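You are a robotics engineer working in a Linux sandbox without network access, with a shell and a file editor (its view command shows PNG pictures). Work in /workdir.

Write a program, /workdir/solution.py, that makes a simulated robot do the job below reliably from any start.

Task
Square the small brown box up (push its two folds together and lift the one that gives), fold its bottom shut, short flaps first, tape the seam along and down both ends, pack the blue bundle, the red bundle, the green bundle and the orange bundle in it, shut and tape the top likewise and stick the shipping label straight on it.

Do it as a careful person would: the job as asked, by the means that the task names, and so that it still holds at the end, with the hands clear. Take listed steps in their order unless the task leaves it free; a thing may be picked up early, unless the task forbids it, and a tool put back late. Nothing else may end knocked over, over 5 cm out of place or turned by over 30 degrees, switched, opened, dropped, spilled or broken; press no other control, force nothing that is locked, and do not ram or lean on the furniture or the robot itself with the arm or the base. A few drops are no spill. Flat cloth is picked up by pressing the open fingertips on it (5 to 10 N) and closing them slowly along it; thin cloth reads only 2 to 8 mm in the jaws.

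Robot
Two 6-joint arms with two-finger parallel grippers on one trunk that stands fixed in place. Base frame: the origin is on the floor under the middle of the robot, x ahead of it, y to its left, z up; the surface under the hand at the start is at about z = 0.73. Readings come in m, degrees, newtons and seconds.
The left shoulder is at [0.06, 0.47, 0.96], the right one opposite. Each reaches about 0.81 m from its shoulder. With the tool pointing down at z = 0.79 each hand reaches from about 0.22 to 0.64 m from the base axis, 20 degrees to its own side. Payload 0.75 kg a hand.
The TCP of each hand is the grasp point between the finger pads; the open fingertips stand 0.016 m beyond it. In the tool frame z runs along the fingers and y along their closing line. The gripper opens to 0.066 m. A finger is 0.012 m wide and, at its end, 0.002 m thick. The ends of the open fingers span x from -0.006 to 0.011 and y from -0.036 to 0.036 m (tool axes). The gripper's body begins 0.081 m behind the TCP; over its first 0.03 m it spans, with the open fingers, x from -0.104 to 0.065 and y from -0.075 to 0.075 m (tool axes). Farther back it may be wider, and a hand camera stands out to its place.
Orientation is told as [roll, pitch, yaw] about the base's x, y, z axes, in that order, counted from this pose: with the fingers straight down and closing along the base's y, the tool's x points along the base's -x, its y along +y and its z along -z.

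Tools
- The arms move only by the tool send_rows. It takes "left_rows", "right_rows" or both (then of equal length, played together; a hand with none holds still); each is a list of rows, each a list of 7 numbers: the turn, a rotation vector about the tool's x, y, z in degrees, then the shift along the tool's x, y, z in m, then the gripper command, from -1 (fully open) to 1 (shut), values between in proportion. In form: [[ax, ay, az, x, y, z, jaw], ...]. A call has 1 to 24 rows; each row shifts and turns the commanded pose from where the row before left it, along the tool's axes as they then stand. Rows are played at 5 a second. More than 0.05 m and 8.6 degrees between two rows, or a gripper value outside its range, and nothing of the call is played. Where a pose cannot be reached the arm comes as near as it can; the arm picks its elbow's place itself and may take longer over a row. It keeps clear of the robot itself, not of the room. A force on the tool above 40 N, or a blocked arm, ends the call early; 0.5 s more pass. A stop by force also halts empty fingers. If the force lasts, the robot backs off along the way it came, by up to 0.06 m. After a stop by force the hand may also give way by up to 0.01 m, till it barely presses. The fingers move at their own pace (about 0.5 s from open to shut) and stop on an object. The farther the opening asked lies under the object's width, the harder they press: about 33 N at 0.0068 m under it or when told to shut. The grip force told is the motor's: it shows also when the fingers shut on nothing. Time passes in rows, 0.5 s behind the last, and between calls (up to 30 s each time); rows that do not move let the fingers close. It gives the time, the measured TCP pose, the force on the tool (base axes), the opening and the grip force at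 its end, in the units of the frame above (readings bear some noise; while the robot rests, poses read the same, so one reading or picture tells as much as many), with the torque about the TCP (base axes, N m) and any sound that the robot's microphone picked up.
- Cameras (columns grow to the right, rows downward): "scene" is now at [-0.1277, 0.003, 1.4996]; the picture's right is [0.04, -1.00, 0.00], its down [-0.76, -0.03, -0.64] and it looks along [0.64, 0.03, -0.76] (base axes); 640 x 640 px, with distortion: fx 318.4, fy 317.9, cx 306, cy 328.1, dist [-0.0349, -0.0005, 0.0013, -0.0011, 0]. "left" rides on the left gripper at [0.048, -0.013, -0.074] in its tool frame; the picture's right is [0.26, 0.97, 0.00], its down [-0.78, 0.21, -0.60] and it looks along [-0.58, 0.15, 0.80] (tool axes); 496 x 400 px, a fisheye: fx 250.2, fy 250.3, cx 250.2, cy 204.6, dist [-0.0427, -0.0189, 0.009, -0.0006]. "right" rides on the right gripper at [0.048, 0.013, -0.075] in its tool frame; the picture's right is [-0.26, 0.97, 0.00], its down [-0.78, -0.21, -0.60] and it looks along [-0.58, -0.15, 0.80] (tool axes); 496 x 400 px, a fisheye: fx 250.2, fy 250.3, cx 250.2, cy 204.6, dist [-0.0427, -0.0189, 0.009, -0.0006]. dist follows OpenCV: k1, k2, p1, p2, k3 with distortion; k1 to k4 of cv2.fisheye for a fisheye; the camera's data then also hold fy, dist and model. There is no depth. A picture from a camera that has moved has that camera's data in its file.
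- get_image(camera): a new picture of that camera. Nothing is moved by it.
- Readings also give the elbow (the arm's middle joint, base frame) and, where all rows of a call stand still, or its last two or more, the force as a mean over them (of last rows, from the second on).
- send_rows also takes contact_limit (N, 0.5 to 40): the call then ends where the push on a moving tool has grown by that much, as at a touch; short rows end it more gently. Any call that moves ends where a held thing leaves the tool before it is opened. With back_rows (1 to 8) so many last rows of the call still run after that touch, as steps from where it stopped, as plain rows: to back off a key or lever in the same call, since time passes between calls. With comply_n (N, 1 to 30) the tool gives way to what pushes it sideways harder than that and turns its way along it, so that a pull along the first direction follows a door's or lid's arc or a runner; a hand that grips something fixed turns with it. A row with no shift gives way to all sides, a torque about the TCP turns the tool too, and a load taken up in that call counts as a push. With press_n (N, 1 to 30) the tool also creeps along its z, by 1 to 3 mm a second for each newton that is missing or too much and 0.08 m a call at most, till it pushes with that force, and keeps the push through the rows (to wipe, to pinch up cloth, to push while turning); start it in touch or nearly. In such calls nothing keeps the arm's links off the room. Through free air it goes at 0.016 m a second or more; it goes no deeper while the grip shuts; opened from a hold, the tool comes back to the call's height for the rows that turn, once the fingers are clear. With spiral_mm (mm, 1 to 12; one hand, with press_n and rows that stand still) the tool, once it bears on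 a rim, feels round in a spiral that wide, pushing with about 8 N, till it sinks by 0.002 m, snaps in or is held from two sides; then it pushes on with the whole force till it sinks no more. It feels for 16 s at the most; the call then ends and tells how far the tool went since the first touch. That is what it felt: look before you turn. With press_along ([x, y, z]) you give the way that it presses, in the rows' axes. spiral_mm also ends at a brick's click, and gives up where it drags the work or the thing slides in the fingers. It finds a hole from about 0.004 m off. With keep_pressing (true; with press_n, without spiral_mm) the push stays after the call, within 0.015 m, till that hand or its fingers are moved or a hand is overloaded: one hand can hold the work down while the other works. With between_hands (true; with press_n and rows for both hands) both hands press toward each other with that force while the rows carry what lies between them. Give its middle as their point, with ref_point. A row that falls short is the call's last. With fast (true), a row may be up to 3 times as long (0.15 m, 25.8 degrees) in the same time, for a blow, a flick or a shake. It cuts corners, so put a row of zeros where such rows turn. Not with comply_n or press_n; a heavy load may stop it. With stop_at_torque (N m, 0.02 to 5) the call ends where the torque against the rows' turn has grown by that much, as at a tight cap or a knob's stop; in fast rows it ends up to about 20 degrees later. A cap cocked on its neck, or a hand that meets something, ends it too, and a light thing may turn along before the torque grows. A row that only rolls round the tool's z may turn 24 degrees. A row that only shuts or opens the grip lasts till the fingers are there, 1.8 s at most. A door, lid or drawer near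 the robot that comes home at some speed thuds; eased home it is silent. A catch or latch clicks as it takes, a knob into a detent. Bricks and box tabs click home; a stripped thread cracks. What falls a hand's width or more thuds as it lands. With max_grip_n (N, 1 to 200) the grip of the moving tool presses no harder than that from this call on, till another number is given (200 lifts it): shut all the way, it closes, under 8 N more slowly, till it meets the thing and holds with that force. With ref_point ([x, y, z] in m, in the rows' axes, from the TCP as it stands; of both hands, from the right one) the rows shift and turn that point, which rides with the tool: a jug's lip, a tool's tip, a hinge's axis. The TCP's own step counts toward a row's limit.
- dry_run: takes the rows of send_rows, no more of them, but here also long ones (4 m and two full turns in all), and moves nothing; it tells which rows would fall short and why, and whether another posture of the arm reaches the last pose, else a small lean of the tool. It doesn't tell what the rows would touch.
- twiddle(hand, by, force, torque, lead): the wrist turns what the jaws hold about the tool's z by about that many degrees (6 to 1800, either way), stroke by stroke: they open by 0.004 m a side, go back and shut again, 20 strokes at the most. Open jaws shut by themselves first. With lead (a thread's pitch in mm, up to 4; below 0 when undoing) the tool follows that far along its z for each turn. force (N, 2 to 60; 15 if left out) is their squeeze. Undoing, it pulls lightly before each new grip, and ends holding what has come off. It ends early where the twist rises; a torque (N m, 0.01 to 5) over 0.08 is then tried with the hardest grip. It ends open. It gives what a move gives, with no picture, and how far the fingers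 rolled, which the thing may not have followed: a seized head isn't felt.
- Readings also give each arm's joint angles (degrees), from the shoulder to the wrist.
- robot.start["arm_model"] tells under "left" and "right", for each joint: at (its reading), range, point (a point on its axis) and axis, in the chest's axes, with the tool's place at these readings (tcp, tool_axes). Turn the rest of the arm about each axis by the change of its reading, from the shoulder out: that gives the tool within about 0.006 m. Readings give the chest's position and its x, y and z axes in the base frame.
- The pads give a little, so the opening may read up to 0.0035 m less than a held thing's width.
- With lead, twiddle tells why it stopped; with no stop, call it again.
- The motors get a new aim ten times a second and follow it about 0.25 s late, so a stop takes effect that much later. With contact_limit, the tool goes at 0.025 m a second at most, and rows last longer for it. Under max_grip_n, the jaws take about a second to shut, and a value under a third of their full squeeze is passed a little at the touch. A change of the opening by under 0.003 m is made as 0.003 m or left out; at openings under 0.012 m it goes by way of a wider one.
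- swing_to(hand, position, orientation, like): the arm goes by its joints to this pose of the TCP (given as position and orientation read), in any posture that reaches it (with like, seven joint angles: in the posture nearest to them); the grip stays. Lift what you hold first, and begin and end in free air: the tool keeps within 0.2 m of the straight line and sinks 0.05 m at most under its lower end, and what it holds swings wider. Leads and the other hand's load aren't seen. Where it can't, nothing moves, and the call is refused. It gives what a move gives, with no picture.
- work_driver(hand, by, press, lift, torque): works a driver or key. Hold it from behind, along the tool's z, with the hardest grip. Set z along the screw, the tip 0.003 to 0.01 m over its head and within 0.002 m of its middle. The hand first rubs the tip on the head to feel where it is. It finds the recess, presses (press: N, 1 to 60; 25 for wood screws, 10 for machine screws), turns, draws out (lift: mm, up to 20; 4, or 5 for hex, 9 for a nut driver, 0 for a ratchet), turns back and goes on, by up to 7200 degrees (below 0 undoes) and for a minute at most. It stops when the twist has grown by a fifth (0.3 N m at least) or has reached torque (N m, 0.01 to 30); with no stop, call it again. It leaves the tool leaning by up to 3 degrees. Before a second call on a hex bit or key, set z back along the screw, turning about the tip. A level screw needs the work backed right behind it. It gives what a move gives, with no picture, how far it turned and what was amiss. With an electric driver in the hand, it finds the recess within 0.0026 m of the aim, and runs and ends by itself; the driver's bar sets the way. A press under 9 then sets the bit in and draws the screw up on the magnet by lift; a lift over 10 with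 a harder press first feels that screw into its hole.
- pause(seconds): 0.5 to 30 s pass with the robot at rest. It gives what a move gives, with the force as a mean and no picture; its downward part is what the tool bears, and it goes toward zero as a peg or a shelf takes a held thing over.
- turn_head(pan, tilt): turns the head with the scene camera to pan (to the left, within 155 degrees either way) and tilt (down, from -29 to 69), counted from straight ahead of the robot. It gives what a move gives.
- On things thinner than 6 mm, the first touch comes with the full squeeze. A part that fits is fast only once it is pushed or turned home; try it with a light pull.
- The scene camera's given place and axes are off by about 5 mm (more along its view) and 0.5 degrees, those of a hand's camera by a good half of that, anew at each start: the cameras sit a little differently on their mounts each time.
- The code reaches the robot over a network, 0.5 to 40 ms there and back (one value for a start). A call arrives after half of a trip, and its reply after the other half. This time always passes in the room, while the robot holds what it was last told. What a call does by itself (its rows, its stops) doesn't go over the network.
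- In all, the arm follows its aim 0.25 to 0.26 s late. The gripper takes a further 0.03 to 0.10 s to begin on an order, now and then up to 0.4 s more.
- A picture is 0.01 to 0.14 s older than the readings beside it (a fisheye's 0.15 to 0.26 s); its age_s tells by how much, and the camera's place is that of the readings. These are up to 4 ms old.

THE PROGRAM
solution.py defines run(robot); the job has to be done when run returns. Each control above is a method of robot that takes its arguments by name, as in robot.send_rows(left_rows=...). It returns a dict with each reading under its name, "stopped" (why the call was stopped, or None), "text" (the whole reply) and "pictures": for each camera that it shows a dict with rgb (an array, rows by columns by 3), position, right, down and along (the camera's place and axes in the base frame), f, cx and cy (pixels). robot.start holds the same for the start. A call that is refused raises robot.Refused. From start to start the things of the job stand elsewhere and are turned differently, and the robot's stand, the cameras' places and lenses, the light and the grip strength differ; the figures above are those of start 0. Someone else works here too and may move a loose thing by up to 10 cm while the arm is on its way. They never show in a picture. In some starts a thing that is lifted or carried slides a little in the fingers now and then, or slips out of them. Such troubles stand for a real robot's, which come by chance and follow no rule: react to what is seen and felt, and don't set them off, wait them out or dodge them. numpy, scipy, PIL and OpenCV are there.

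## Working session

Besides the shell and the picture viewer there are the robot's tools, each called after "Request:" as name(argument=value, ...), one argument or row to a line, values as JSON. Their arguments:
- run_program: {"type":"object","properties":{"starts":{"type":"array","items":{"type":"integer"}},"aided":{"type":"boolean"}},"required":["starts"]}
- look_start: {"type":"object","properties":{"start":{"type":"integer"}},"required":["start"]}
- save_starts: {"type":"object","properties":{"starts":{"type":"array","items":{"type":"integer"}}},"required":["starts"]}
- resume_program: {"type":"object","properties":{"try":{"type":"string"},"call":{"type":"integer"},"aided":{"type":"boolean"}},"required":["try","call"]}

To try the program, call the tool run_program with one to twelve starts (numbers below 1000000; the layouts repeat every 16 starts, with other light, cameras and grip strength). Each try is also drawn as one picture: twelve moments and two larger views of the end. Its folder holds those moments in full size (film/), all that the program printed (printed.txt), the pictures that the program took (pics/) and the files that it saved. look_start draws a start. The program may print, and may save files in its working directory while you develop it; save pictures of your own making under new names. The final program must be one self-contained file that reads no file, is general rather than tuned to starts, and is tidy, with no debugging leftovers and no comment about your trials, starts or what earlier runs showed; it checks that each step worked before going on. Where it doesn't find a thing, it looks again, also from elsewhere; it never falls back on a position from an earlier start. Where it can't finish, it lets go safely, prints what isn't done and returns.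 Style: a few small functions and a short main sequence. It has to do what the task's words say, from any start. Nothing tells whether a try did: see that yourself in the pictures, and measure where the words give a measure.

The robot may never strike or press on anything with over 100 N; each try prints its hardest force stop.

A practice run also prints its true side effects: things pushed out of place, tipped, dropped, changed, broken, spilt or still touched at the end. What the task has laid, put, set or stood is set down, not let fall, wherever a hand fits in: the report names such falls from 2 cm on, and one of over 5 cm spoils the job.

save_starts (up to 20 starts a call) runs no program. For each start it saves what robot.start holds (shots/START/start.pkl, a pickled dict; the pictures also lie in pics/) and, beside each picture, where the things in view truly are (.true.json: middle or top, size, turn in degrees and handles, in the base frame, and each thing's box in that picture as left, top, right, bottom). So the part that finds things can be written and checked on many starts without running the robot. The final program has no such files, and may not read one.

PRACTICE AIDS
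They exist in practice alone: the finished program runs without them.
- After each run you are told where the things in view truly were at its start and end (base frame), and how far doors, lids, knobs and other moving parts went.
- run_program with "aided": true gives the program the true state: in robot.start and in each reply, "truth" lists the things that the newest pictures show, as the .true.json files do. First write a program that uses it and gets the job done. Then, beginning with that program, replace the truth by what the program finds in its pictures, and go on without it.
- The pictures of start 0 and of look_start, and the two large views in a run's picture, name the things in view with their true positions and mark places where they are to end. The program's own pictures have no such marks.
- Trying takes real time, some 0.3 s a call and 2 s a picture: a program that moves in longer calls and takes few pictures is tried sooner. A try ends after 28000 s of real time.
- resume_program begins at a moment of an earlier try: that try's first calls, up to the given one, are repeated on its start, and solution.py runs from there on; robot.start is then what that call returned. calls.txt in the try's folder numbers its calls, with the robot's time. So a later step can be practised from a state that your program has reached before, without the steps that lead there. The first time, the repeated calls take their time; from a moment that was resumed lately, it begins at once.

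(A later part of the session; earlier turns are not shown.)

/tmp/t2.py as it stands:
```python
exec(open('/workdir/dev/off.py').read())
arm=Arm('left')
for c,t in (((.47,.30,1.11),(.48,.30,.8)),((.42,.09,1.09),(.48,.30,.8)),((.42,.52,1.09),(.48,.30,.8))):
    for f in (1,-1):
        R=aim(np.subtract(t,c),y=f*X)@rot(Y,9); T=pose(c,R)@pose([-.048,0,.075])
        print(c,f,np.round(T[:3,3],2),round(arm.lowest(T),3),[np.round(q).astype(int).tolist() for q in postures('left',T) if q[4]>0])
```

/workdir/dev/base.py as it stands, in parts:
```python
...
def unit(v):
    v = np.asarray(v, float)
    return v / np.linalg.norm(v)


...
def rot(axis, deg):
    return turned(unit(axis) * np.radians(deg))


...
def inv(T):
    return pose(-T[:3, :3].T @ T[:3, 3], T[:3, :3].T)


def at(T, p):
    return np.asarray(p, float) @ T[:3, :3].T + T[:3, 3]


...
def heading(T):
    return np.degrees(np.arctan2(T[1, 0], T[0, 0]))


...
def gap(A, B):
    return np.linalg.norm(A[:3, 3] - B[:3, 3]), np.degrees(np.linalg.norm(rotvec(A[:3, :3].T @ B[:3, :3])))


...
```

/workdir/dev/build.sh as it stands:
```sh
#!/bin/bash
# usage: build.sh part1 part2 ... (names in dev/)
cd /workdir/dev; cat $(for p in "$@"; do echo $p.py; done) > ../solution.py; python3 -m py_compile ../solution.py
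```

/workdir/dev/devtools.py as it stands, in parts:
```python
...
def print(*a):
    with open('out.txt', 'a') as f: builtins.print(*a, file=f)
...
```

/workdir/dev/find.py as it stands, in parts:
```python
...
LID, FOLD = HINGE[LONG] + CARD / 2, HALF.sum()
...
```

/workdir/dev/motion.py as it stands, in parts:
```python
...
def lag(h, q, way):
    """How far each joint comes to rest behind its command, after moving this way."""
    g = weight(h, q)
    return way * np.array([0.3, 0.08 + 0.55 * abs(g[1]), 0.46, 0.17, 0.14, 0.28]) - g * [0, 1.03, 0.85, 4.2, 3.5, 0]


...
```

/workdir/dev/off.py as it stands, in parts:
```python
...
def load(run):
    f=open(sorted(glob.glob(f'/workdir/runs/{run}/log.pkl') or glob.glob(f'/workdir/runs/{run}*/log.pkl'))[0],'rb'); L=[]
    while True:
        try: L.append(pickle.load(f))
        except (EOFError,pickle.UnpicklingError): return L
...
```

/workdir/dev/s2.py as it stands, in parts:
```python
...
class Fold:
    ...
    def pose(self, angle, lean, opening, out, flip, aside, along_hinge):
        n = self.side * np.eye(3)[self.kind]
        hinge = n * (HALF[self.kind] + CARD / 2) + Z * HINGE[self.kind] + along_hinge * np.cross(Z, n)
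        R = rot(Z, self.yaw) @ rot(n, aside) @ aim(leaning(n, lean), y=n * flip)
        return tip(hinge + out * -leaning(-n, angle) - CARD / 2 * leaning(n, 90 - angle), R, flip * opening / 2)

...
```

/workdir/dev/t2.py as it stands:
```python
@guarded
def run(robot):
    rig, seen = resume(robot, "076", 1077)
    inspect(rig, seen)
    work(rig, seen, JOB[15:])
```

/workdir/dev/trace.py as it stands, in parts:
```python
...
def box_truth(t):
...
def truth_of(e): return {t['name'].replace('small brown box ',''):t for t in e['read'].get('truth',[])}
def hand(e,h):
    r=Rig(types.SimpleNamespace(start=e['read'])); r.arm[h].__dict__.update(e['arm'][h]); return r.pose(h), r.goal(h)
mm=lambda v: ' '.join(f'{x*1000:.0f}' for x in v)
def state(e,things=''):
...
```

```bash
cd /workdir; for s in 17 18 20 22; do echo "== $s"; grep -v '^   locate' runs/078_start$s/out.txt | cut -c1-170; done
```

```text
== 17
   calibrated 0.88
   seek label 0.81
   seek tape gun 0.77
   bundles 59 {'blue': 0.096, 'red': 0.181, 'green': 0.173, 'orange': 0.093}
   hover gun 0.68
gun 319 [-8.7  1.1  3.  -0.3 -1.1] 0.47
gun 336 [-7.6  3.1  2.1  1.2 -1.2] 0.68
   SOUND 363 tape_seam/roll/move heard: snap
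   laid [True, True, True, True] ripsnap
gun 370 [-5.9  2.2 -0.  -1.3 -1.6] 0.6
   in hand blue [-2.1  3.7 -1.5] 0.87
   in hand red [-0.1 18.3 -3.7] 0.89
   in hand green [ 2.7  3.7 -1.2] 0.76
   in hand orange [-2.8  4.9 -1.3] 0.89
   hover gun 0.68
gun 763 [-6.8  1.1 -0.  -0.1 -1.1] 0.44
gun 780 [-5.9  4.2 -1.5  0.9 -1.3] 0.62
   SOUND 801 tape_seam/roll/move heard: snap, rip
   SOUND 807 tape_seam/roll/move heard: snap
   laid [True, True, True, True] ripripsnap, ripsnap
gun 814 [-4.7  3.3 -2.2 -1.5 -1.3] 0.49
   hover label 0.54
All done.
== 18
   calibrated 0.89
   seek label 0.99
   seek tape gun 0.77
   bundles 59 {'blue': 0.069, 'red': 0.165, 'green': 0.13, 'orange': 0.128}
   hover gun 0.8
   STOP 297 tape_seam/take_gun/move stopped in row 6 (right hand): the held thing left the tool; the commanded pose 
Trouble in tape_seam: stopped in row 6 (right hand): the held thing left the tool; the commanded pose is now the measured one 297
   hover gun 0.82
gun 325 [-6.7 -0.2 -2.   0.2 -2.1] 0.54
gun 342 [-5.4  3.5 -2.1  1.6 -1.8] 0.59
   SOUND 371 tape_seam/roll/move heard: snap
   laid [True, True, True, True] ripsnap
gun 378 [ 1.1 12.6 -2.2 -0.2 -2. ] 0.57
   in hand blue [-2.2  0.9 -0.5] 0.7
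   in hand red [ 3.6  6.1 -2.3] 0.81
   in hand green [-1.7 -0.6 -1.4] 0.79
   in hand orange [ 3.6  2.7 -0.8] 0.88
   hover gun 0.81
gun 794 [-7.8 -1.9 -1.9  0.2 -2. ] 0.54
gun 811 [-6.3  2.1 -2.   1.  -2.1] 0.52
   SOUND 834 tape_seam/roll/move heard: snap, rip
   SOUND 840 tape_seam/roll/move heard: snap
   laid [True, True, True, True] ripsnap, ripsnap
gun 847 [-6.   3.  -2.1 -0.8 -1.7] 0.53
   hover label 0.93
All done.
== 20
   calibrated 0.84
   seek label 0.97
   seek tape gun 0.79
   bundles 59 {'blue': 0.046, 'red': 0.155, 'green': 0.126, 'orange': 0.225}
   hover gun 0.66
gun 295 [-5.8 -2.4 -2.1  0.1 -3. ] 0.41
gun 312 [-6.1 -1.1 -1.7 -0.9 -1. ] 0.45
   SOUND 323 tape_seam/roll/move heard: snap, rip
   SOUND 341 tape_seam/roll/move heard: snap
   laid [True, True, True, True] ripripsnap
gun 348 [-4.2  0.5 -2.  -2.6 -2.3] 0.52
   in hand blue [ 6.9 -2.   0.8] 0.75
   in hand red [ 4.6  0.3 -2.4] 0.83
   in hand green [ 3.  -0.6 -1.9] 0.85
   bundles 640 {'orange': 0.384}
   in hand orange [ 2.7  6.6 -3.5] 0.77
   hover gun 0.66
gun 791 [-5.2 -1.6 -2.8  0.  -3.3] 0.45
gun 808 [-3.7  3.3 -2.4  0.  -2.7] 0.5
   SOUND 819 tape_seam/roll/move heard: snap, rip
   SOUND 829 tape_seam/roll/move heard: snap, rip
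   SOUND 831 tape_seam/roll/move heard: snap, rip
   SOUND 837 tape_seam/roll/move heard: snap
   laid [True, True, True, True] snap, ripsnap, ripripsnap
gun 844 [-1.7  5.6 -2.7 -2.9 -2.5] 0.48
   hover label 0.76
All done.
== 22
   calibrated 0.89
   seek label 0.98
   seek tape gun 0.8
   bundles 59 {'blue': 0.09, 'red': 0.17, 'green': 0.204, 'orange': 0.214}
   hover gun 0.69
gun 325 [-6.4  5.   2.8  0.6 -2.5] 0.46
gun 342 [-4.2  3.5  0.9  0.8 -0.7] 0.38
   SOUND 369 tape_seam/roll/move heard: snap
   laid [True, True, True, True] ripripsnap
gun 376 [-3.1  2.4 -1.2 -0.6 -1.5] 0.33
   in hand blue [ 1.1  2.  -0.3] 0.89
   in hand red [ 0.4 -0.4 -1.6] 0.9
   in hand green [-0.6  1.4 -1.1] 0.7
   in hand orange [-2.4 -2.  -1.7] 0.85
   hover gun 0.67
gun 771 [-6.3  4.7  2.8  1.2 -2.7] 0.44
gun 788 [-8.2 -0.6  2.5 -2.4 -0.4] 0.39
   SOUND 794 tape_seam/roll/move heard: rip, snap, rip
   SOUND 795 tape_seam/roll/move heard: snap, rip
   SOUND 805 tape_seam/roll/move heard: snap
   laid [True, True, False, False] 
gun 824 [ 5.6  8.1 14.3  1.9 -1.2] 0.27
Trouble in tape_seam: the tape has not taken all along 842
   hover gun 0.7
   seek tape gun 0.8
   hover gun 0.69
gun 874 [-5.9  4.5  3.8  1.2 -2.8] 0.46
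Trouble in tape_seam: the right arm cannot follow its way 876
   hover gun 0.69
gun 912 [-4.8  2.9 -0.9  0.8 -2.9] 0.41
Trouble in tape_seam: the right arm cannot follow its way 914
   NOTE 927 let_go/park/travel right hand out of reach, : row 1 (row 1: the arm would meet the robot's body; short by 0.023 m and 1.0 degrees)
Trouble in tape_seam: a pose is out of reach 927
Not done: tape its top; stick the label on
   NOTE 930 work/let_go/release right hand out of reach, : row 1 (row 1: the arm would meet the robot's body; short by 0.015 m and 0.0 degrees)
```

View /workdir/runs/078_start22/film.png

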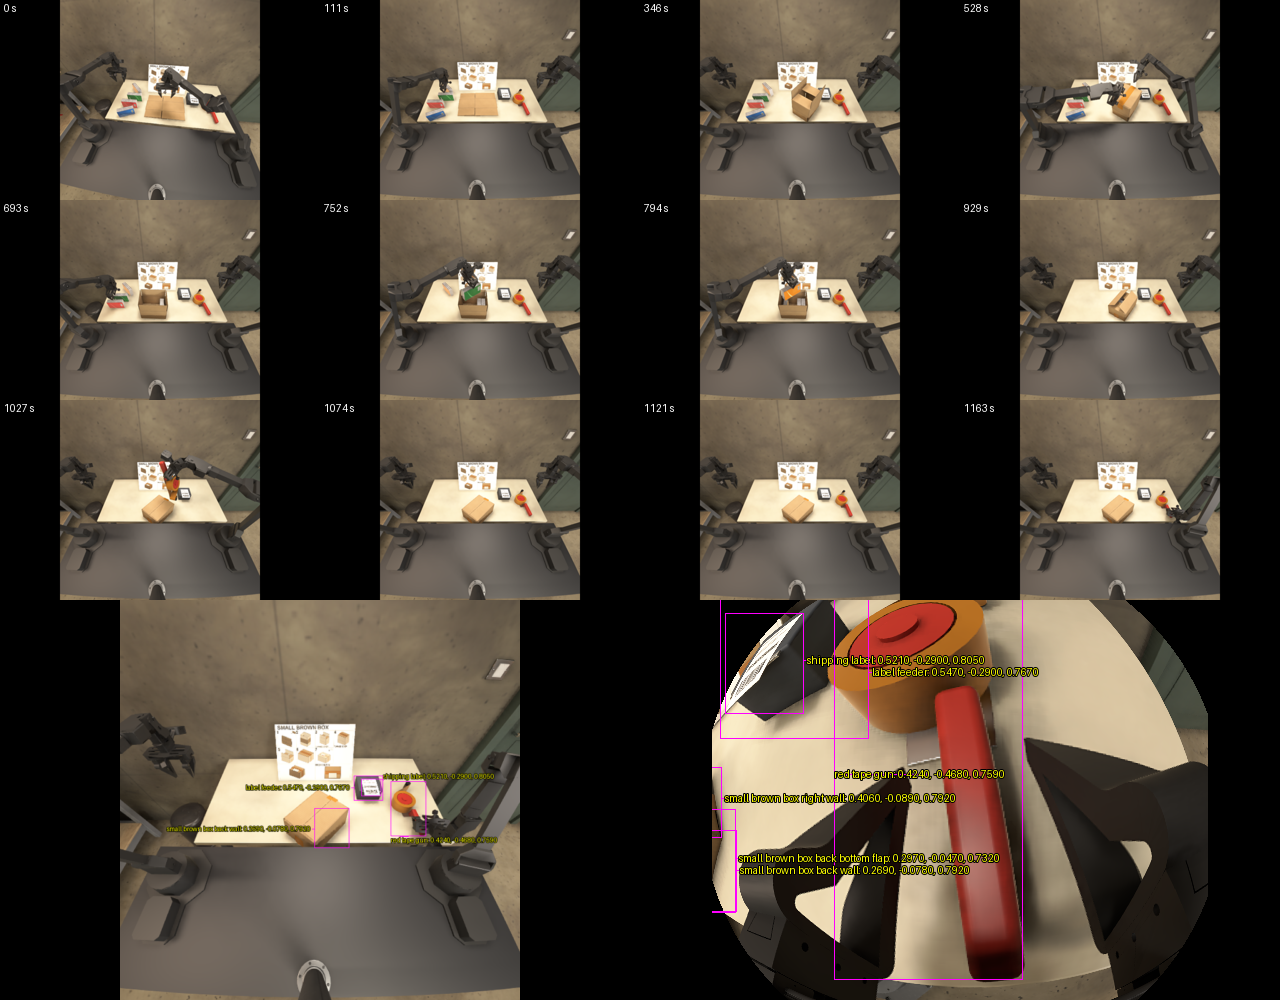

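```bash
cd /workdir; cat dev/trace.py; cat dev/see.sh; cat dev/see.py; cat dev/off.py; ls runs/078_start22 runs/078_start22/film
```

```text
# trace.py RUN [from [to]] [-f step] : true state per call
exec(open('/workdir/dev/off.py').read())
import sys, argparse, warnings; warnings.simplefilter("ignore")
def box_truth(t):
    th=t['left wall']['now'] if 'left wall' in t else t['right wall']['now'] if 'right wall' in t else 180-t['back wall']['now']
    c,s=np.cos(np.radians(th)),np.sin(np.radians(th)); d=np.array([-c,s,0]); o=np.array([s,c,0])
    W={'front':np.array([0,-.08425,0]),'back':np.array([-.165*c,-.0825+.165*s+.00175,0]),'left':np.array([.11,-.0825,0])+.0825*d+.00175*o,'right':np.array([-.11,-.0825,0])+.0825*d-.00175*o}
    A=[];Q=[]
    for k,v in t.items():
        w=k.split()
        if k=='small brown box': A.append(W['front']); Q.append(v['centre'])
        elif w[0] in W and w[-1]=='wall': A.append(W[w[0]]); Q.append(v['centre'])
        elif w[0] in W and w[-1]=='flap': A.append(W[w[0]]+Z*(1 if w[1]=='top' else -1)*(.061 if w[0] in ('front','back') else .057)); Q.append(v['pivot'])
    A,Q=np.array(A),np.array(Q); R=Rot.align_vectors(Q-Q.mean(0),A-A.mean(0))[0].as_matrix()
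    return pose(Q.mean(0)+R@([-.0825*c,-.0825+.0825*s,0]-A.mean(0)),R),th
def truth_of(e): return {t['name'].replace('small brown box ',''):t for t in e['read'].get('truth',[])}
def hand(e,h):
    r=Rig(types.SimpleNamespace(start=e['read'])); r.arm[h].__dict__.update(e['arm'][h]); return r.pose(h), r.goal(h)
mm=lambda v: ' '.join(f'{x*1000:.0f}' for x in v)
def state(e,things=''):
    t=truth_of(e); out=''
    try:
        B,th=box_truth(t); up=abs(B[2,2])
        fl=sorted((k[0] if k[0]!='b' else 'b',round(v['now'])) for k,v in t.items() if 'flap' in k and (('top' in k)==(B[2,2]>0) if up>.7 else abs(v['now'])>3 and v['now']<80))
        out=f"box[{mm(B[:3,3])}] az{heading(B):.0f}"+(f" tilt{np.degrees(np.arccos(min(1,up))):.0f}" if .02<up<.9995 else '')+(f" roll{np.degrees(np.arcsin(B[2,0])):.0f}" if abs(B[2,0])>.02 else '')+f" th{th:.0f} "+' '.join(f'{k}{v}' for k,v in fl if v)
    except Exception as x: B=None
    for h in HANDS:
        if h+'_rows' in e['args'] or e['args'].get('hand')==h:
            P,G=hand(e,h); out+=f" {h[0].upper()}[{mm(P[:3,3]-G[:3,3])}]"
            if 'F' in things: out+=f"F{np.round(e['read'][h+'_contact_force']).astype(int)}"
            if 'o' in things: out+=f"o{e['read'][h+'_opening']*1000:.0f}"
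            if 'q' in things: out+=f"q{np.round(e['arm'][h]['q']).astype(int)}"
    for k,v in t.items():
        if ('b' in things and 'bundle' in k) or ('g' in things and 'gun' in k) or ('l' in things and k=='shipping label'):
            out+=f" {k.split()[0][:2]}[{mm(v['centre'])}]y{v['yaw']:.0f}"+(f"t{v['tilt']}" if v['tilt'] else '')
    return out
if __name__=='__main__':
    a=argparse.ArgumentParser(); a.add_argument('run'); a.add_argument('lo',type=int,nargs='?',default=0); a.add_argument('hi',type=int,nargs='?',default=10**6)
    a.add_argument('-f',default=None); a.add_argument('-t',default=''); a.add_argument('-s',action='store_true'); a.add_argument('-d',type=int,default=2); a=a.parse_args()
    for d in sorted(glob.glob(f'/workdir/runs/{a.run}')) or sorted(glob.glob(f'/workdir/runs/{a.run}_*')):
        L=load(d.split('/')[-1]); print('==',d.split('/')[-1],len(L),'calls',L[-1]['read']['time_s'],'s')
        for i,e in enumerate(L):
            if not a.lo<=e['n']<=a.hi or (a.f and not any(f in e['stack'] for f in a.f.split(','))): continue
            if a.s:
                if i+1<len(L) and L[i+1]['stack'][:a.d]==e['stack'][:a.d]: continue
                if len(e['stack'])>=a.d and e['stack'][a.d-1] in ('call','look','grip','park','rise','move','settle','swing','survey','seek','enter','travel') and i+1<len(L): continue
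            elif e['name']!='send_rows' or 'travel' in e['stack'] or 'grip' in e['stack'] and 'o' not in a.t: continue
            print(e['n'],'/'.join(s for s in e['stack'][:max(a.d,3) if not a.s else a.d] if s not in ('call','play','move')),state(e,a.t))
#!/bin/bash
# see.sh [run] : print out.txt and montage of logged pictures
cd /workdir; D=${1:-$(dev/last.sh)}; cut -c1-200 $D/out.txt; python3 dev/see.py $(basename $D) "${@:2}"
exec(open('/workdir/dev/off.py').read())
import sys, argparse
a=argparse.ArgumentParser(); a.add_argument('run'); a.add_argument('-n',default=None); a.add_argument('-c',type=int,default=4); a.add_argument('-s',type=float,default=0.7); a.add_argument('-l',type=int,default=12); a.add_argument('-k',default=None); a.add_argument('-z',type=float,default=1.6); a.add_argument('-p',default='.42,-.03,.86')
a=a.parse_args()
L=[e for e in load(a.run) if 'pic' in e and (a.k is None or e['camera'] in a.k)]
if a.n: L=[e for e in L if e['n'] in eval(a.n)]
ims=[overlay(view_of(e),[],**(dict(up=a.z,centre=eval(a.p)) if e['camera']=='scene' else {})) for e in L[-a.l:]]
if ims: sheet(ims,a.c,scale=a.s)
# offline helpers
for _p in ['base','motion','vision','find']: exec(open(f'/workdir/dev/{_p}.py').read())
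import pickle, glob, time, types
from PIL import Image
np.set_printoptions(precision=4, suppress=True, linewidth=200)
def load(run):
    f=open(sorted(glob.glob(f'/workdir/runs/{run}/log.pkl') or glob.glob(f'/workdir/runs/{run}*/log.pkl'))[0],'rb'); L=[]
    while True:
        try: L.append(pickle.load(f))
        except (EOFError,pickle.UnpicklingError): return L
def sheet(ims,cols=3,out='/tmp/m.png',scale=1):
    ims=[Image.fromarray(np.ascontiguousarray(np.clip(i,0,255).astype(np.uint8))) for i in ims]
    ims=[i.resize((int(i.width*scale),int(i.height*scale)),Image.LANCZOS) for i in ims] if scale!=1 else ims
    w=max(i.width for i in ims);h=max(i.height for i in ims)
    W=Image.new('RGB',(w*min(cols,len(ims)),h*((len(ims)+cols-1)//cols)))
    for k,i in enumerate(ims): W.paste(i,((k%cols)*w,(k//cols)*h))
    W.save(out)
def view_of(e,rig=None):
    "the View of a logged picture; with the calibration that the run had, or else the rig's"
    if rig is None:
        rig=Rig(types.SimpleNamespace(start={})); rig.mount=dict(e.get('mount',{}))
        for h in HANDS: rig.arm[h].__dict__.update(e['arm'][h])
    rig.read=dict(e['read']); rig.call=lambda name,**k: {'pictures':{e['camera']:e['pic']}}
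    v=look(rig,e['camera'])[0]; v.rgb=e['pic']['rgb']; v.n=e['n']; v.rig=rig; v.truth={t['name']:t for t in e['read'].get('truth',[])}
    return v
def raw_views(run,upto=10**9):
    L=[e for e in load(run) if 'pic' in e and e['n']<=upto]; rig=Rig(types.SimpleNamespace(start={}))
    for h in HANDS: rig.arm[h].__dict__.update(L[0]['arm'][h])
    V=[view_of(e,rig) for e in L]; T={}
    for v in V: T.update(v.truth)
    return rig,V,T
def overlay(v,blocks,colour=None,up=1,reach=3,centre=None,size=(496,400),others=()):
    c=np.array(v.rgb.shape[1::-1])/2 if centre is None else v.pixels(np.array(centre)); M=np.array([[up,0,size[0]/2-up*c[0]],[0,up,size[1]/2-up*c[1]]],float)
    if v.fisheye: M=-M+[[0,0,size[0]],[0,0,size[1]]]
    im=cv2.warpAffine(v.rgb,M,size,flags=cv2.INTER_CUBIC); f=lambda p: tuple(np.round((M@[*p,1])*16).astype(int))
    if blocks:
        i,l,s=outline(blocks,v.T[:3,3],others,step=0.005)
        if len(i):
            for p in v.pixels(spots(blocks,i,l)): cv2.circle(im,f(p),10,(0,255,0),-1,cv2.LINE_AA,4)
        if colour:
            for p in edges(v,v.T,colour,blocks,others,reach)[0][3]: cv2.circle(im,f(p),18,(0,0,255),-1,cv2.LINE_AA,4)
    cv2.putText(im,f"{v.n}{v.name[0]}",(3,16),0,0.6,(0,255,0),2)
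    return im
def heading(T): return np.degrees(np.arctan2(T[1, 0], T[0, 0]))
def err(T,t,turn=0,period=360): return f"{np.round((T[:2,3]-t['centre'][:2])*1000).astype(int)}{wrap(heading(T)+turn-t['yaw'],period):+.0f}"
runs/078_start22:
calls.txt
film
film.png
log.pkl
out.txt
pics
printed.txt
solution.py

runs/078_start22/film:
00_0s.png
01_111s.png
02_346s.png
03_528s.png
04_693s.png
05_752s.png
06_794s.png
07_929s.png
08_1027s.png
09_1074s.png
10_1121s.png
11_1163s.png
```

```bash
cd /workdir; cat > /tmp/stroke.py <<'E'
exec(open('/workdir/dev/trace.py').read().split("if __name__")[0])
run,lo,hi=sys.argv[1],int(sys.argv[2]),int(sys.argv[3])
import re
L=load(run)
ROLLER = np.array([0.140, -0.050, 0])
for e in L:
    if not lo<=e['n']<=hi or e['name']!='send_rows': continue
    t=truth_of(e)
    try: B,th=box_truth(t)
    except Exception: B=None
    g=t.get('red tape gun')
    snd=[l for l in e['read']['text'].split('\n') if 'heard' in l]
    print(e['n'],'/'.join(e['stack'][1:3]),state(e,'F'), snd, {k:v for k,v in g.items() if k in ('centre','yaw','tilt')} if g else None)
E
python3 /tmp/stroke.py 078_start22 789 810
```

```text
789 move/_played box[383 -59 792] az146 th88 b90 f90 l90 r90 L[-0 -1 2]F[-1  1 18] [] {'centre': [0.53, -0.166, 1.079], 'yaw': -35.0, 'tilt': 90}
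790 move/_played box[383 -59 792] az146 th88 b90 f90 l90 r90 R[1 -1 5]F[10  4 -3] [] {'centre': [0.568, -0.187, 0.933], 'yaw': 151.0, 'tilt': 89}
791 settle/_played box[383 -59 792] az146 th88 b90 f90 l90 r90 R[-1 1 2]F[ 6  2 -3] [] {'centre': [0.566, -0.185, 0.93], 'yaw': 150.0, 'tilt': 89}
792 settle/_played box[383 -59 792] az146 th88 b90 f90 l90 r90 R[-1 2 -1]F[ 0  0 -2] [] {'centre': [0.565, -0.184, 0.928], 'yaw': 150.0, 'tilt': 90}
793 settle/_played box[383 -59 792] az146 th88 b90 f90 l90 r90 R[-0 -3 -4]F[-11  -4  -6] [] {'centre': [0.566, -0.189, 0.924], 'yaw': 154.0, 'tilt': 89}
794 roll/move box[383 -59 792] az146 th88 b90 f90 l90 r90 R[-8 12 -2]F[13  1 -6] ['heard: rip, snap, rip'] {'centre': [0.542, -0.163, 0.928], 'yaw': 154.0, 'tilt': 89}
795 roll/move box[383 -59 792] az146 th88 b90 f90 l90 r90 R[-11 13 -4]F[  4  -2 -10] ['heard: snap, rip'] {'centre': [0.54, -0.162, 0.97], 'yaw': 155.0, 'tilt': 89}
796 roll/move box[383 -59 792] az146 th88 b90 f90 l90 r90 R[-2 2 -1]F[ 3  1 -7] [] {'centre': [0.547, -0.172, 0.974], 'yaw': 149.0, 'tilt': 90}
797 roll/move box[383 -59 792] az146 th88 b90 f90 l90 r90 R[1 -2 -5]F[ 1  0 -9] [] {'centre': [0.546, -0.174, 0.998], 'yaw': 150.0, 'tilt': 90}
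798 roll/move box[383 -59 792] az146 th88 b90 f90 l90 r90 R[3 -3 -2]F[12  6 -2] [] {'centre': [0.529, -0.162, 1.001], 'yaw': 148.0, 'tilt': 90}
799 roll/move box[383 -59 792] az146 th88 b90 f90 l90 r90 R[3 -6 -1]F[7 1 5] ['heard: rip'] {'centre': [0.529, -0.165, 0.997], 'yaw': 153.0, 'tilt': 90}
800 roll/move box[383 -59 792] az146 th88 b90 f90 l90 r90 R[38 -41 -14]F[22 -2 -4] ['heard: rip'] {'centre': [0.491, -0.154, 0.988], 'yaw': -57.0, 'tilt': 80}
801 rise/move box[323 -14 792] az138 th88 b90 f90 l90 r90 L[-4 -2 -0]F[-1  0 -4] [] {'centre': [0.445, -0.12, 0.98], 'yaw': -87.0, 'tilt': 82}
802 move/_played box[323 -14 792] az138 th88 b90 f90 l90 r90 L[1 -0 2]F[ 2 -1  5] [] {'centre': [0.445, -0.12, 0.98], 'yaw': -86.0, 'tilt': 82}
803 move/_played box[323 -14 792] az138 th88 b90 f90 l90 r90 L[1 0 2]F[ 1  0 22] [] {'centre': [0.444, -0.12, 0.98], 'yaw': -86.0, 'tilt': 82}
804 roll/move box[323 -14 792] az138 th88 b90 f90 l90 r90 R[16 -12 -11]F[ 2 -6  2] [] {'centre': [0.371, -0.069, 1.011], 'yaw': -55.0, 'tilt': 72}
805 roll/move box[323 -14 792] az138 th88 b90 f90 l90 r90 R[-9 -2 -22]F[  1 -12  -5] ['heard: snap'] {'centre': [0.217, 0.004, 0.981], 'yaw': -70.0, 'tilt': 68}
806 roll/move box[323 -14 792] az138 th88 b90 f90 l90 r90 R[0 -1 -3]F[  1 -11  -6] [] {'centre': [0.22, 0.011, 1.0], 'yaw': -67.0, 'tilt': 71}
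807 roll/move box[323 -14 792] az138 th88 b90 f90 l90 r90 R[-1 -1 -4]F[  3 -12  -5] [] {'centre': [0.187, 0.033, 0.991], 'yaw': -65.0, 'tilt': 73}
808 roll/move box[323 -14 792] az138 th88 b90 f90 l90 r90 R[-2 2 7]F[  2 -10   3] [] {'centre': [0.175, 0.042, 0.97], 'yaw': -63.0, 'tilt': 76}
809 roll/move box[323 -14 792] az138 th88 b90 f90 l90 r90 R[28 -7 4]F[-2 13  0] [] {'centre': [0.202, 0.031, 0.968], 'yaw': -67.0, 'tilt': 76}
810 roll/move box[323 -14 792] az138 th88 b90 f90 l90 r90 R[29 -5 7]F[ 1 -9  5] [] {'centre': [0.192, 0.039, 0.946], 'yaw': -66.0, 'tilt': 79}
```

```bash
cd /workdir; python3 - <<'E'
exec(open('/workdir/dev/trace.py').read().split("if __name__")[0])
L=load('078_start22')
e=[e for e in L if e['n']==794][0]
print(e['read']['text'][:1500]); print(truth_of(e).keys()); print(truth_of(e).get('red tape gun'))
E
```

```text
time_s: 978.1
left_position: [0.3097, -0.0107, 0.8706]
left_orientation: [0.9, -25.4, -33.0]
left_contact_force: [-1.8, 2.9, 18.0]
left_wrist_torque: [0.17, 0.11, 0.09]
left_opening: 0.0651
left_grasp_force: 0.0
left_joint angles: [68.0, 30.6, 0.0, 86.5, -21.7, 44.3, 48.3]
left_elbow: [0.1359, 0.2809, 1.1877]
right_position: [0.5349, -0.1525, 0.9797]
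right_orientation: [10.4, -40.5, 49.8]
right_contact_force: [13.3, 0.8, -5.7]
right_wrist_torque: [-0.28, -0.71, -0.02]
right_opening: 0.022
right_grasp_force: 33.4
right_joint angles: [25.1, 23.7, 0.0, 82.0, 36.5, 46.5, -47.7]
right_elbow: [0.2191, -0.396, 1.2109]
right joints allow a turn about the tool's z of: [220.0, -120.0]
chest position: [-0.0002, -0.0001, 0.9599]
chest axes: [[1.0, 0.0, 0.0001], [0.0, 1.0, 0.0], [-0.0001, 0.0, 1.0]]
head pan, tilt: [0.1, 52.0]
heard: rip, snap, rip
dict_keys(['small brown box', 'blue bundle', 'red bundle', 'green bundle', 'orange bundle', 'shipping label', 'left top flap', 'red tape gun', 'left wall', 'front top flap', 'back top flap', 'left bottom flap', 'back wall', 'right top flap', 'front bottom flap', 'back bottom flap'])
{'name': 'red tape gun', 'centre': [0.542, -0.163, 0.928], 'size': [0.307, 0.125, 0.058], 'yaw': 154.0, 'tilt': 89, 'foot_top_z': [0.769, 1.087], 'handles': [[0.536, -0.158, 1.023]]}
```

```bash
cd /workdir; cat > dev/stroke.py <<'E'
# stroke.py RUNGLOB : true roller path (box frame, mm) of every tape stroke
exec(open('/workdir/dev/trace.py').read().split("if __name__")[0])
ROLLER = np.array([0.140, -0.050, 0]); HP=np.array([-0.0935,-0.017,0])
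def roller(t,T):
    g=t['red tape gun']; v=at(inv(T),g['handles'][0])-at(inv(T),g['centre'])
    G=np.column_stack([-Z,-X,Y])
    R=Rot.align_vectors([unit(v),Y],[unit(HP),Z],weights=[100,1])[0].as_matrix()
    p=at(inv(T),g['centre'])+R@ROLLER
    return p-[0,0,LID], np.degrees(np.arctan2(-R[0,0],-R[2,0])), np.degrees(np.arcsin(-R[1,0]))
def boxT(e):
    B,th=box_truth(truth_of(e))
    if B[2,2]<0: B=B@pose(R=rot(X,180))
    if np.cos(np.radians(heading(B)-145))<0: B=B@pose(R=rot(Z,180))
    return B
if __name__=='__main__':
  for d in sorted(glob.glob(f'/workdir/runs/{sys.argv[1]}')):
    L=load(d.split('/')[-1]); lo=int(sys.argv[2]) if len(sys.argv)>2 else 0; prev=None; k=0
    for i,e in enumerate(L):
        if e['n']<lo or e['name']!='send_rows' or 'tape_seam' not in e['stack']: continue
        isroll='roll' in e['stack']; nxt=i+1<len(L) and 'roll' in L[i+1]['stack']
        if not isroll and not (nxt and 'settle' in e['stack'] or nxt and e['stack'][1]=='move' and 'right_rows' in e['args']): continue
        try: B=boxT(e); p,tilt,lean=roller(truth_of(e),B)
        except Exception as x: print(e['n'],'no truth'); continue
        if prev is None or e['n']-prev>30: print('==',d.split('/')[-1],e['n']); B0=B
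        prev=e['n']; P,G=hand(e,'right'); snd=[l[7:] for l in e['read']['text'].split('\n') if 'heard' in l]
        print(e['n'],f"roller[{mm(p)}] t{tilt:.0f} l{lean:.0f} lag[{mm((P[:3,3]-G[:3,3])@B[:3,:3])}] F{np.round(np.array(e['read']['right_contact_force'])@B[:3,:3]).astype(int)}", f"box[{mm((inv(B0)@B)[:3,3])}]" if gap(B0,B)[0]>.002 else '',*snd)
E
python3 dev/stroke.py '078_start2[02]' 500
```

```text
== 078_start20 813
813 roller[-149 8 -53] t-10 l-1 lag[-1 2 -0] F[-1 -1 -8] 
814 roller[-126 -3 -57] t-5 l-1 lag[17 -7 1] F[-11  -9  -3] 
815 roller[-126 -5 -14] t-4 l-0 lag[18 -8 1] F[-5  0 -9]  rip
816 roller[-128 4 -8] t-9 l-1 lag[1 -1 2] F[ 0  1 -8] 
817 roller[-129 7 15] t-7 l-1 lag[-1 1 -1] F[ 0  0 -9] 
818 roller[-108 5 16] t-7 l-1 lag[-3 0 1] F[ -7 -12  -1] 
819 roller[-101 5 13] t-9 l-0 lag[-0 1 2] F[-6 -8  7]  snap, rip
820 roller[8 9 13] t-10 l-1 lag[-1 2 -0] F[-5 -8  5]  rip, rip
824 roller[55 5 13] t14 l-1 lag[-0 0 2] F[-2  7  3]  rip, rip
825 roller[94 11 13] t49 l-2 lag[2 3 -8] F[-6  9  0]  rip, rip
826 roller[107 9 13] t47 l-2 lag[-1 1 0] F[-9 10 -6] 
827 roller[134 9 11] t52 l-2 lag[0 2 -0] F[-10  10  -6] 
828 roller[136 7 -11] t57 l-2 lag[1 -0 3] F[-4  5 -3] 
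829 roller[128 7 -30] t52 l-3 lag[-18 -6 -2] F[ 15 -11  -6]  snap, rip
830 roller[127 10 -53] t57 l-4 lag[-18 -6 -2] F[-6 11 -3] 
831 roller[127 8 -81] t58 l-3 lag[-17 -5 -3] F[ 3  1 -1]  snap, rip
832 roller[128 9 -78] t50 l-4 lag[-19 -6 -4] F[ 14 -11  -7]  rip
833 roller[129 10 -70] t43 l-4 lag[-22 -7 -0] F[ 13 -11  -5] 
834 roller[139 8 -69] t34 l-3 lag[-21 -5 -1] F[ 8 -9 -6] 
835 roller[169 8 -68] t32 l-2 lag[-3 1 -2] F[ 1  0 -8] 
836 roller[192 5 -56] t32 l-1 lag[-0 1 0] F[-8 10 -5] 
837 roller[190 5 32] t18 l-1 lag[-2 -0 -2] F[  0   1 -10]  snap
== 078_start22 793
793 roller[-155 8 -62] t-8 l-1 lag[-2 3 -4] F[ 7  9 -6] 
794 roller[-127 -1 -61] t-6 l-0 lag[13 -6 -2] F[-11  -8  -6]  rip, snap, rip
795 roller[-127 -2 -20] t-5 l0 lag[16 -5 -4] F[ -4   0 -10]  snap, rip
796 roller[-134 4 -14] t-6 l-0 lag[3 -1 -1] F[-2 -2 -7] 
797 roller[-138 7 8] t-5 l-1 lag[-2 1 -5] F[-1 -1 -9] 
798 roller[-120 4 10] t-4 l0 lag[-4 1 -2] F[ -7 -11  -2] 
799 roller[-122 8 5] t-3 l-0 lag[-6 3 -1] F[-5 -5  5]  rip
800 roller[-129 26 -15] t14 l-3 lag[-55 13 -14] F[-20 -11  -3]  rip
804 roller[-107 15 11] t33 l-3 lag[-20 -2 -11] F[-6  3  2] box[74 -4 -0]
805 roller[24 100 -0] t48 l-19 lag[5 8 -22] F[-9  8 -5] box[74 -4 -0] snap
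806 roller[21 89 21] t50 l-17 lag[-1 1 -3] F[-8  8 -6] box[74 -4 -0]
807 roller[49 94 19] t56 l-17 lag[1 1 -4] F[-10   7  -5] box[74 -4 -0]
808 roller[49 96 10] t63 l-17 lag[3 0 7] F[-9  6  3] box[74 -4 -0]
809 roller[22 95 11] t65 l-21 lag[-25 -14 4] F[10 -8  0] box[74 -4 -0]
810 roller[17 97 11] t76 l-22 lag[-25 -15 7] F[-6  6  5] box[74 -4 -0]
811 roller[42 137 -15] t74 l-37 lag[-28 -16 6] F[2 0 6] box[74 -4 -0]
812 roller[37 142 -17] t67 l-41 lag[-34 -16 -4] F[ 10 -10  -7] box[74 -4 -0]
813 roller[41 144 -19] t56 l-42 lag[-35 -15 -4] F[10 -8 -4] box[74 -4 -0]
814 roller[50 137 -20] t48 l-38 lag[-21 -10 -1] F[ 8 -9 -4] box[74 -4 -0]
815 roller[57 129 -19] t48 l-33 lag[-11 -6 3] F[-3  0 -5] box[74 -4 -0]
816 roller[75 121 -14] t48 l-27 lag[-7 -3 3] F[-10   7  -1] box[74 -4 -0]
817 roller[83 95 44] t29 l-19 lag[1 -1 -4] F[ 0  1 -9] box[74 -4 -0]
```

```bash
cd /workdir; python3 dev/stroke.py '078_start*' | awk '/==/{n=0; print; next} {n++; if (n==2||n==4||n==6||n==7||n==8||n==10||n==11||n==12||n==13||n==14||n==15||n==16||n==17) print}' | head -100 | cut -c1-90
```

```text
== 078_start17 339
340 roller[-127 -2 -51] t-6 l-1 lag[10 -4 5] F[-15  -9   0]  rip
342 roller[-128 -1 -7] t-9 l0 lag[2 -1 2] F[ 3  3 -5] 
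344 roller[-102 1 18] t-7 l-0 lag[2 -0 1] F[-10 -12   2] 
345 roller[-98 3 12] t-9 l-0 lag[3 2 -1] F[-8 -8  7]  rip
346 roller[10 4 12] t-10 l-1 lag[3 1 -2] F[-4 -7  5]  rip, rip
351 roller[100 6 12] t47 l0 lag[3 2 -3] F[-5  5  1]  rip, rip
352 roller[112 4 12] t45 l0 lag[1 1 2] F[-4  7 -6] 
353 roller[138 3 11] t51 l1 lag[2 2 1] F[-6  7 -6] 
354 roller[139 5 -14] t57 l-0 lag[3 1 2] F[ 0 -1 -1] 
355 roller[127 7 -21] t55 l-2 lag[-12 -3 -0] F[11 -6 -3] 
356 roller[127 7 -47] t59 l-2 lag[-14 -2 -1] F[ 2  2 -2]  rip
357 roller[127 7 -72] t59 l-2 lag[-14 -2 0] F[ 5  0 -1] 
358 roller[125 5 -72] t51 l-1 lag[-17 -2 -1] F[10 -7 -7] 
== 078_start17 783
784 roller[-126 -4 -51] t-7 l0 lag[10 -5 2] F[-12  -9  -5]  rip
786 roller[-127 3 -1] t-9 l-1 lag[2 -0 4] F[-3 -4 -7] 
788 roller[-104 2 21] t-7 l-0 lag[-0 -1 1] F[ -7 -11  -2] 
789 roller[-99 6 13] t-8 l-1 lag[3 1 -3] F[-4 -6  3]  rip
790 roller[4 7 12] t-9 l-0 lag[1 3 -4] F[-5 -8  3]  rip, rip
795 roller[102 8 12] t47 l0 lag[1 4 -5] F[-6  7  1]  rip, rip
796 roller[114 7 14] t46 l0 lag[2 2 0] F[-6  8 -6] 
797 roller[141 6 12] t51 l0 lag[3 3 -0] F[-9  9 -6] 
798 roller[138 6 -11] t58 l0 lag[1 2 -0] F[-8  9 -4] 
799 roller[127 7 -18] t56 l-2 lag[-12 -3 -0] F[10 -6 -6]  rip
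800 roller[127 9 -45] t60 l-2 lag[-15 -3 -3] F[-4  9 -4]  rip
801 roller[127 8 -71] t60 l-2 lag[-15 -3 -2] F[ 7 -1 -1]  snap, rip
802 roller[126 7 -70] t53 l-2 lag[-16 -4 -4] F[13 -9 -7] 
== 078_start18 347
348 roller[-126 -3 -62] t-7 l0 lag[8 -6 -0] F[-13 -11  -1]  rip
350 roller[-126 4 -14] t-9 l-1 lag[1 -2 -0] F[ 8 10 -9] 
352 roller[-101 2 13] t-8 l-0 lag[-1 -1 1] F[-6 -8  0] 
353 roller[-93 5 12] t-10 l-1 lag[1 0 3] F[-3 -3  4]  rip
354 roller[14 5 12] t-11 l-1 lag[1 1 2] F[-4 -6  8]  rip, rip
359 roller[93 9 12] t50 l-2 lag[2 0 -4] F[-6  7  2]  rip, rip
360 roller[106 6 13] t47 l-2 lag[-0 -0 3] F[-7  8 -5] 
361 roller[138 8 4] t51 l-2 lag[2 1 -2] F[-8  9 -7] 
362 roller[136 7 -23] t57 l-2 lag[2 1 -4] F[-5  4 -4] 
363 roller[126 5 -29] t55 l-3 lag[-11 -4 -5] F[10 -7 -5] 
364 roller[128 6 -58] t59 l-3 lag[-14 -4 -6] F[-3  7 -3]  rip
365 roller[126 6 -81] t59 l-3 lag[-14 -4 -4] F[ 5  0 -1] 
366 roller[127 5 -80] t51 l-3 lag[-16 -5 -5] F[ 11 -10  -5] 
== 078_start18 816
817 roller[-128 -2 -51] t-6 l-0 lag[10 -6 3] F[-11  -8  -4]  rip
819 roller[-125 2 0] t-9 l-0 lag[2 -2 5] F[ 1  1 -7] 
821 roller[-104 2 20] t-7 l-0 lag[-1 -2 -0] F[ -8 -10  -2] 
822 roller[-101 8 12] t-8 l-1 lag[0 1 -2] F[-3 -6  2]  rip
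823 roller[7 6 13] t-9 l-1 lag[1 1 -4] F[-5 -8  1]  rip, rip
828 roller[107 5 13] t47 l-1 lag[2 0 -3] F[-6  7  2]  rip, rip
829 roller[119 3 14] t46 l-0 lag[2 -1 2] F[-5  9 -5] 
830 roller[142 3 13] t52 l-0 lag[2 0 2] F[-8 10 -5] 
831 roller[142 5 -12] t57 l-1 lag[1 -0 2] F[-8  9 -4] 
832 roller[127 5 -20] t56 l-3 lag[-15 -5 -3] F[ 14 -10  -6] 
833 roller[128 3 -43] t60 l-3 lag[-17 -6 0] F[-3  7 -2]  rip
834 roller[127 3 -70] t61 l-3 lag[-17 -6 -2] F[ 4  0 -1]  snap, rip
835 roller[127 4 -69] t53 l-3 lag[-17 -7 -3] F[12 -9 -6] 
== 078_start20 317
318 roller[-129 -7 -60] t-4 l-0 lag[15 -8 2] F[-12 -11   0] 
320 roller[-129 3 -13] t-8 l-1 lag[2 -2 0] F[ 8  9 -9] 
322 roller[-112 -0 13] t-6 l-1 lag[-3 -2 1] F[ -8 -12   1] 
323 roller[-104 0 13] t-7 l-0 lag[0 0 4] F[-7 -8 10]  snap, rip
324 roller[5 1 13] t-9 l-1 lag[-1 0 2] F[-5 -7  8]  rip, rip
329 roller[87 6 13] t52 l-1 lag[1 2 -9] F[-7  6 -1]  rip
330 roller[104 4 13] t48 l-1 lag[-0 0 0] F[-7  8 -7] 
331 roller[129 3 11] t53 l-1 lag[0 0 -2] F[-8  9 -8] 
332 roller[130 5 -12] t59 l-2 lag[0 0 -0] F[ 0 -1 -2] 
333 roller[126 5 -29] t53 l-3 lag[-14 -4 -3] F[ 14 -10  -4]  rip
334 roller[128 3 -53] t58 l-3 lag[-14 -5 -2] F[ 1  3 -2]  rip
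335 roller[126 6 -78] t59 l-4 lag[-14 -5 -2] F[ 5 -1 -1] box[-0 -2 -0]
336 roller[126 7 -76] t51 l-4 lag[-16 -5 -3] F[11 -6 -7] box[-0 -2 -0]
== 078_start20 813
814 roller[-126 -3 -57] t-5 l-1 lag[17 -7 1] F[-11  -9  -3] 
816 roller[-128 4 -8] t-9 l-1 lag[1 -1 2] F[ 0  1 -8] 
818 roller[-108 5 16] t-7 l-1 lag[-3 0 1] F[ -7 -12  -1] 
819 roller[-101 5 13] t-9 l-0 lag[-0 1 2] F[-6 -8  7]  snap, rip
820 roller[8 9 13] t-10 l-1 lag[-1 2 -0] F[-5 -8  5]  rip, rip
825 roller[94 11 13] t49 l-2 lag[2 3 -8] F[-6  9  0]  rip, rip
826 roller[107 9 13] t47 l-2 lag[-1 1 0] F[-9 10 -6] 
827 roller[134 9 11] t52 l-2 lag[0 2 -0] F[-10  10  -6] 
828 roller[136 7 -11] t57 l-2 lag[1 -0 3] F[-4  5 -3] 
829 roller[128 7 -30] t52 l-3 lag[-18 -6 -2] F[ 15 -11  -6]  snap, rip
830 roller[127 10 -53] t57 l-4 lag[-18 -6 -2] F[-6 11 -3] 
831 roller[127 8 -81] t58 l-3 lag[-17 -5 -3] F[ 3  1 -1]  snap, rip
832 roller[128 9 -78] t50 l-4 lag[-19 -6 -4] F[ 14 -11  -7]  rip
== 078_start22 345
346 roller[-128 4 -52] t-7 l-2 lag[10 -4 3] F[-12 -10   0]  rip
348 roller[-126 5 -7] t-9 l-1 lag[3 -1 0] F[  7  11 -10] 
350 roller[-105 7 19] t-8 l-2 lag[-0 -0 1] F[ -8 -11   2] 
351 roller[-100 8 12] t-8 l-2 lag[4 -0 -1] F[-6 -8  8]  rip
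352 roller[7 11 12] t-9 l-2 lag[3 2 -2] F[-4 -7  6]  rip, rip
357 roller[99 7 12] t48 l-1 lag[3 2 -6] F[-6  8  0]  rip, rip
358 roller[111 5 13] t47 l-1 lag[2 2 -1] F[-7  8 -7] 
359 roller[138 7 11] t52 l-1 lag[2 3 -0] F[-7  6 -5] 
360 roller[137 5 -15] t57 l-1 lag[1 0 -1] F[-1  1 -2] 
361 roller[127 5 -21] t56 l-2 lag[-11 -4 -2] F[13 -9 -4]  rip
362 roller[126 4 -47] t60 l-2 lag[-14 -5 -3] F[ 0  3 -3]  rip
363 roller[126 4 -73] t60 l-2 lag[-14 -5 -2] F[ 5 -1  0] 
364 roller[125 6 -71] t53 l-3 lag[-15 -6 -4] F[13 -9 -5] 
== 078_start22 793
794 roller[-127 -1 -61] t-6 l-0 lag[13 -6 -2] F[-11  -8  -6]  rip, snap, rip
```

```bash
cd /workdir; tail -3 runs/078_start20/calls.txt | cut -c1-200; printf '@guarded\ndef run(robot):\n    rig, seen = resume(robot, "078", 948)\n    inspect(rig, seen)\n    look(rig, "scene")\n' > dev/t2.py; dev/build.sh base motion vision find s1 s2 main devtools t2
```

```text
946 1126.8 s swing_to
947 1127.8 s pause
948 1127.9 s get_image
```

Request:
resume_program(
  try="078_start20",
  call=948,
  aided=true,
)

```text
start 20: the program ran to its end; ended at 1149 s after 18 calls; force stops 0; side effects: none; picture: runs/079_start20/film.png
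truly, at the start (base frame, m): small brown box middle [0.422, 0.032, 0.732], turned -90.0 degrees; blue bundle middle [0.298, 0.221, 0.78], turned -96.0 degrees; small brown box inside top [0.368, 0.032, 0.816], turned -90.0 degrees; red bundle middle [0.424, 0.239, 0.78], turned 94.0 degrees; green bundle middle [0.554, 0.274, 0.78], turned 75.0 degrees; orange bundle middle [0.662, 0.271, 0.78], turned 96.0 degrees; shipping label middle [0.48, -0.323, 0.805], turned -99.0 degrees; small brown box back bottom flap middle [0.319, -0.133, 0.741], turned to 0.0 degrees (shut 90.0, open 0.0); small brown box back wall middle [0.422, -0.133, 0.741], turned to 178.0 degrees (shut 90.0, open 0.0); small brown box front bottom flap middle [0.32, 0.032, 0.732], turned to 0.0 degrees (shut 90.0, open 0.0); small brown box left bottom flap middle [0.324, 0.06, 0.739], turned to 0.0 degrees (shut 90.0, open 0.0); small brown box left wall middle [0.422, 0.06, 0.739], turned to 2.0 degrees (shut 90.0, open 0.0); small brown box back top flap middle [0.525, -0.133, 0.741], turned to 0.0 degrees (shut 90.0, open 0.0); small brown box front top flap middle [0.525, 0.032, 0.732], turned to 0.0 degrees (shut 90.0, open 0.0); small brown box left top flap middle [0.521, 0.059, 0.739], turned to 0.0 degrees (shut 90.0, open 0.0); label feeder middle [0.506, -0.328, 0.767], turned -99.0 degrees
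truly, at the end (base frame, m): small brown box middle [0.442, 0.001, 0.792], turned -35.0 degrees; shipping label middle [0.373, -0.109, 0.855], turned 55.0 degrees; red tape gun middle [0.427, -0.517, 0.759], turned 15.0 degrees; label feeder middle [0.506, -0.327, 0.767], turned -99.0 degrees; small brown box back top flap middle [0.374, -0.107, 0.853], turned to 90.3 degrees (shut 90.0, open 0.0); small brown box back wall middle [0.351, -0.141, 0.792], turned to 92.1 degrees (shut 90.0, open 0.0); small brown box right top flap middle [0.453, -0.111, 0.849], turned to 90.0 degrees (shut 90.0, open 0.0); small brown box right wall middle [0.488, -0.134, 0.792], turned to 87.9 degrees (shut 90.0, open 0.0)
truly, parts that move: small brown box back bottom flap turns from 90 (shut) to 0 (open) degrees: 0 at the start, 0 to 90.4 on the way, 90 at the end; small brown box back wall turns from 90 (shut) to 0 (open) degrees: 178 at the start, 45 to 178 on the way, 92.1 at the end; small brown box front bottom flap turns from 90 (shut) to 0 (open) degrees: 0 at the start, 0 to 90.4 on the way, 90 at the end; small brown box left bottom flap turns from 90 (shut) to 0 (open) degrees: 0 at the start, -2.1 to 150.2 on the way, 89.7 at the end; small brown box left wall turns from 90 (shut) to 0 (open) degrees: 2 at the start, 2 to 135 on the way, 87.9 at the end; small brown box back top flap turns from 90 (shut) to 0 (open) degrees: 0 at the start, -1.3 to 90.3 on the way, 90.3 at the end; small brown box front top flap turns from 90 (shut) to 0 (open) degrees: 0 at the start, 0 to 90.3 on the way, 90.2 at the end; small brown box left top flap turns from 90 (shut) to 0 (open) degrees: 0 at the start, -2.1 to 99.5 on the way, 90 at the end
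```

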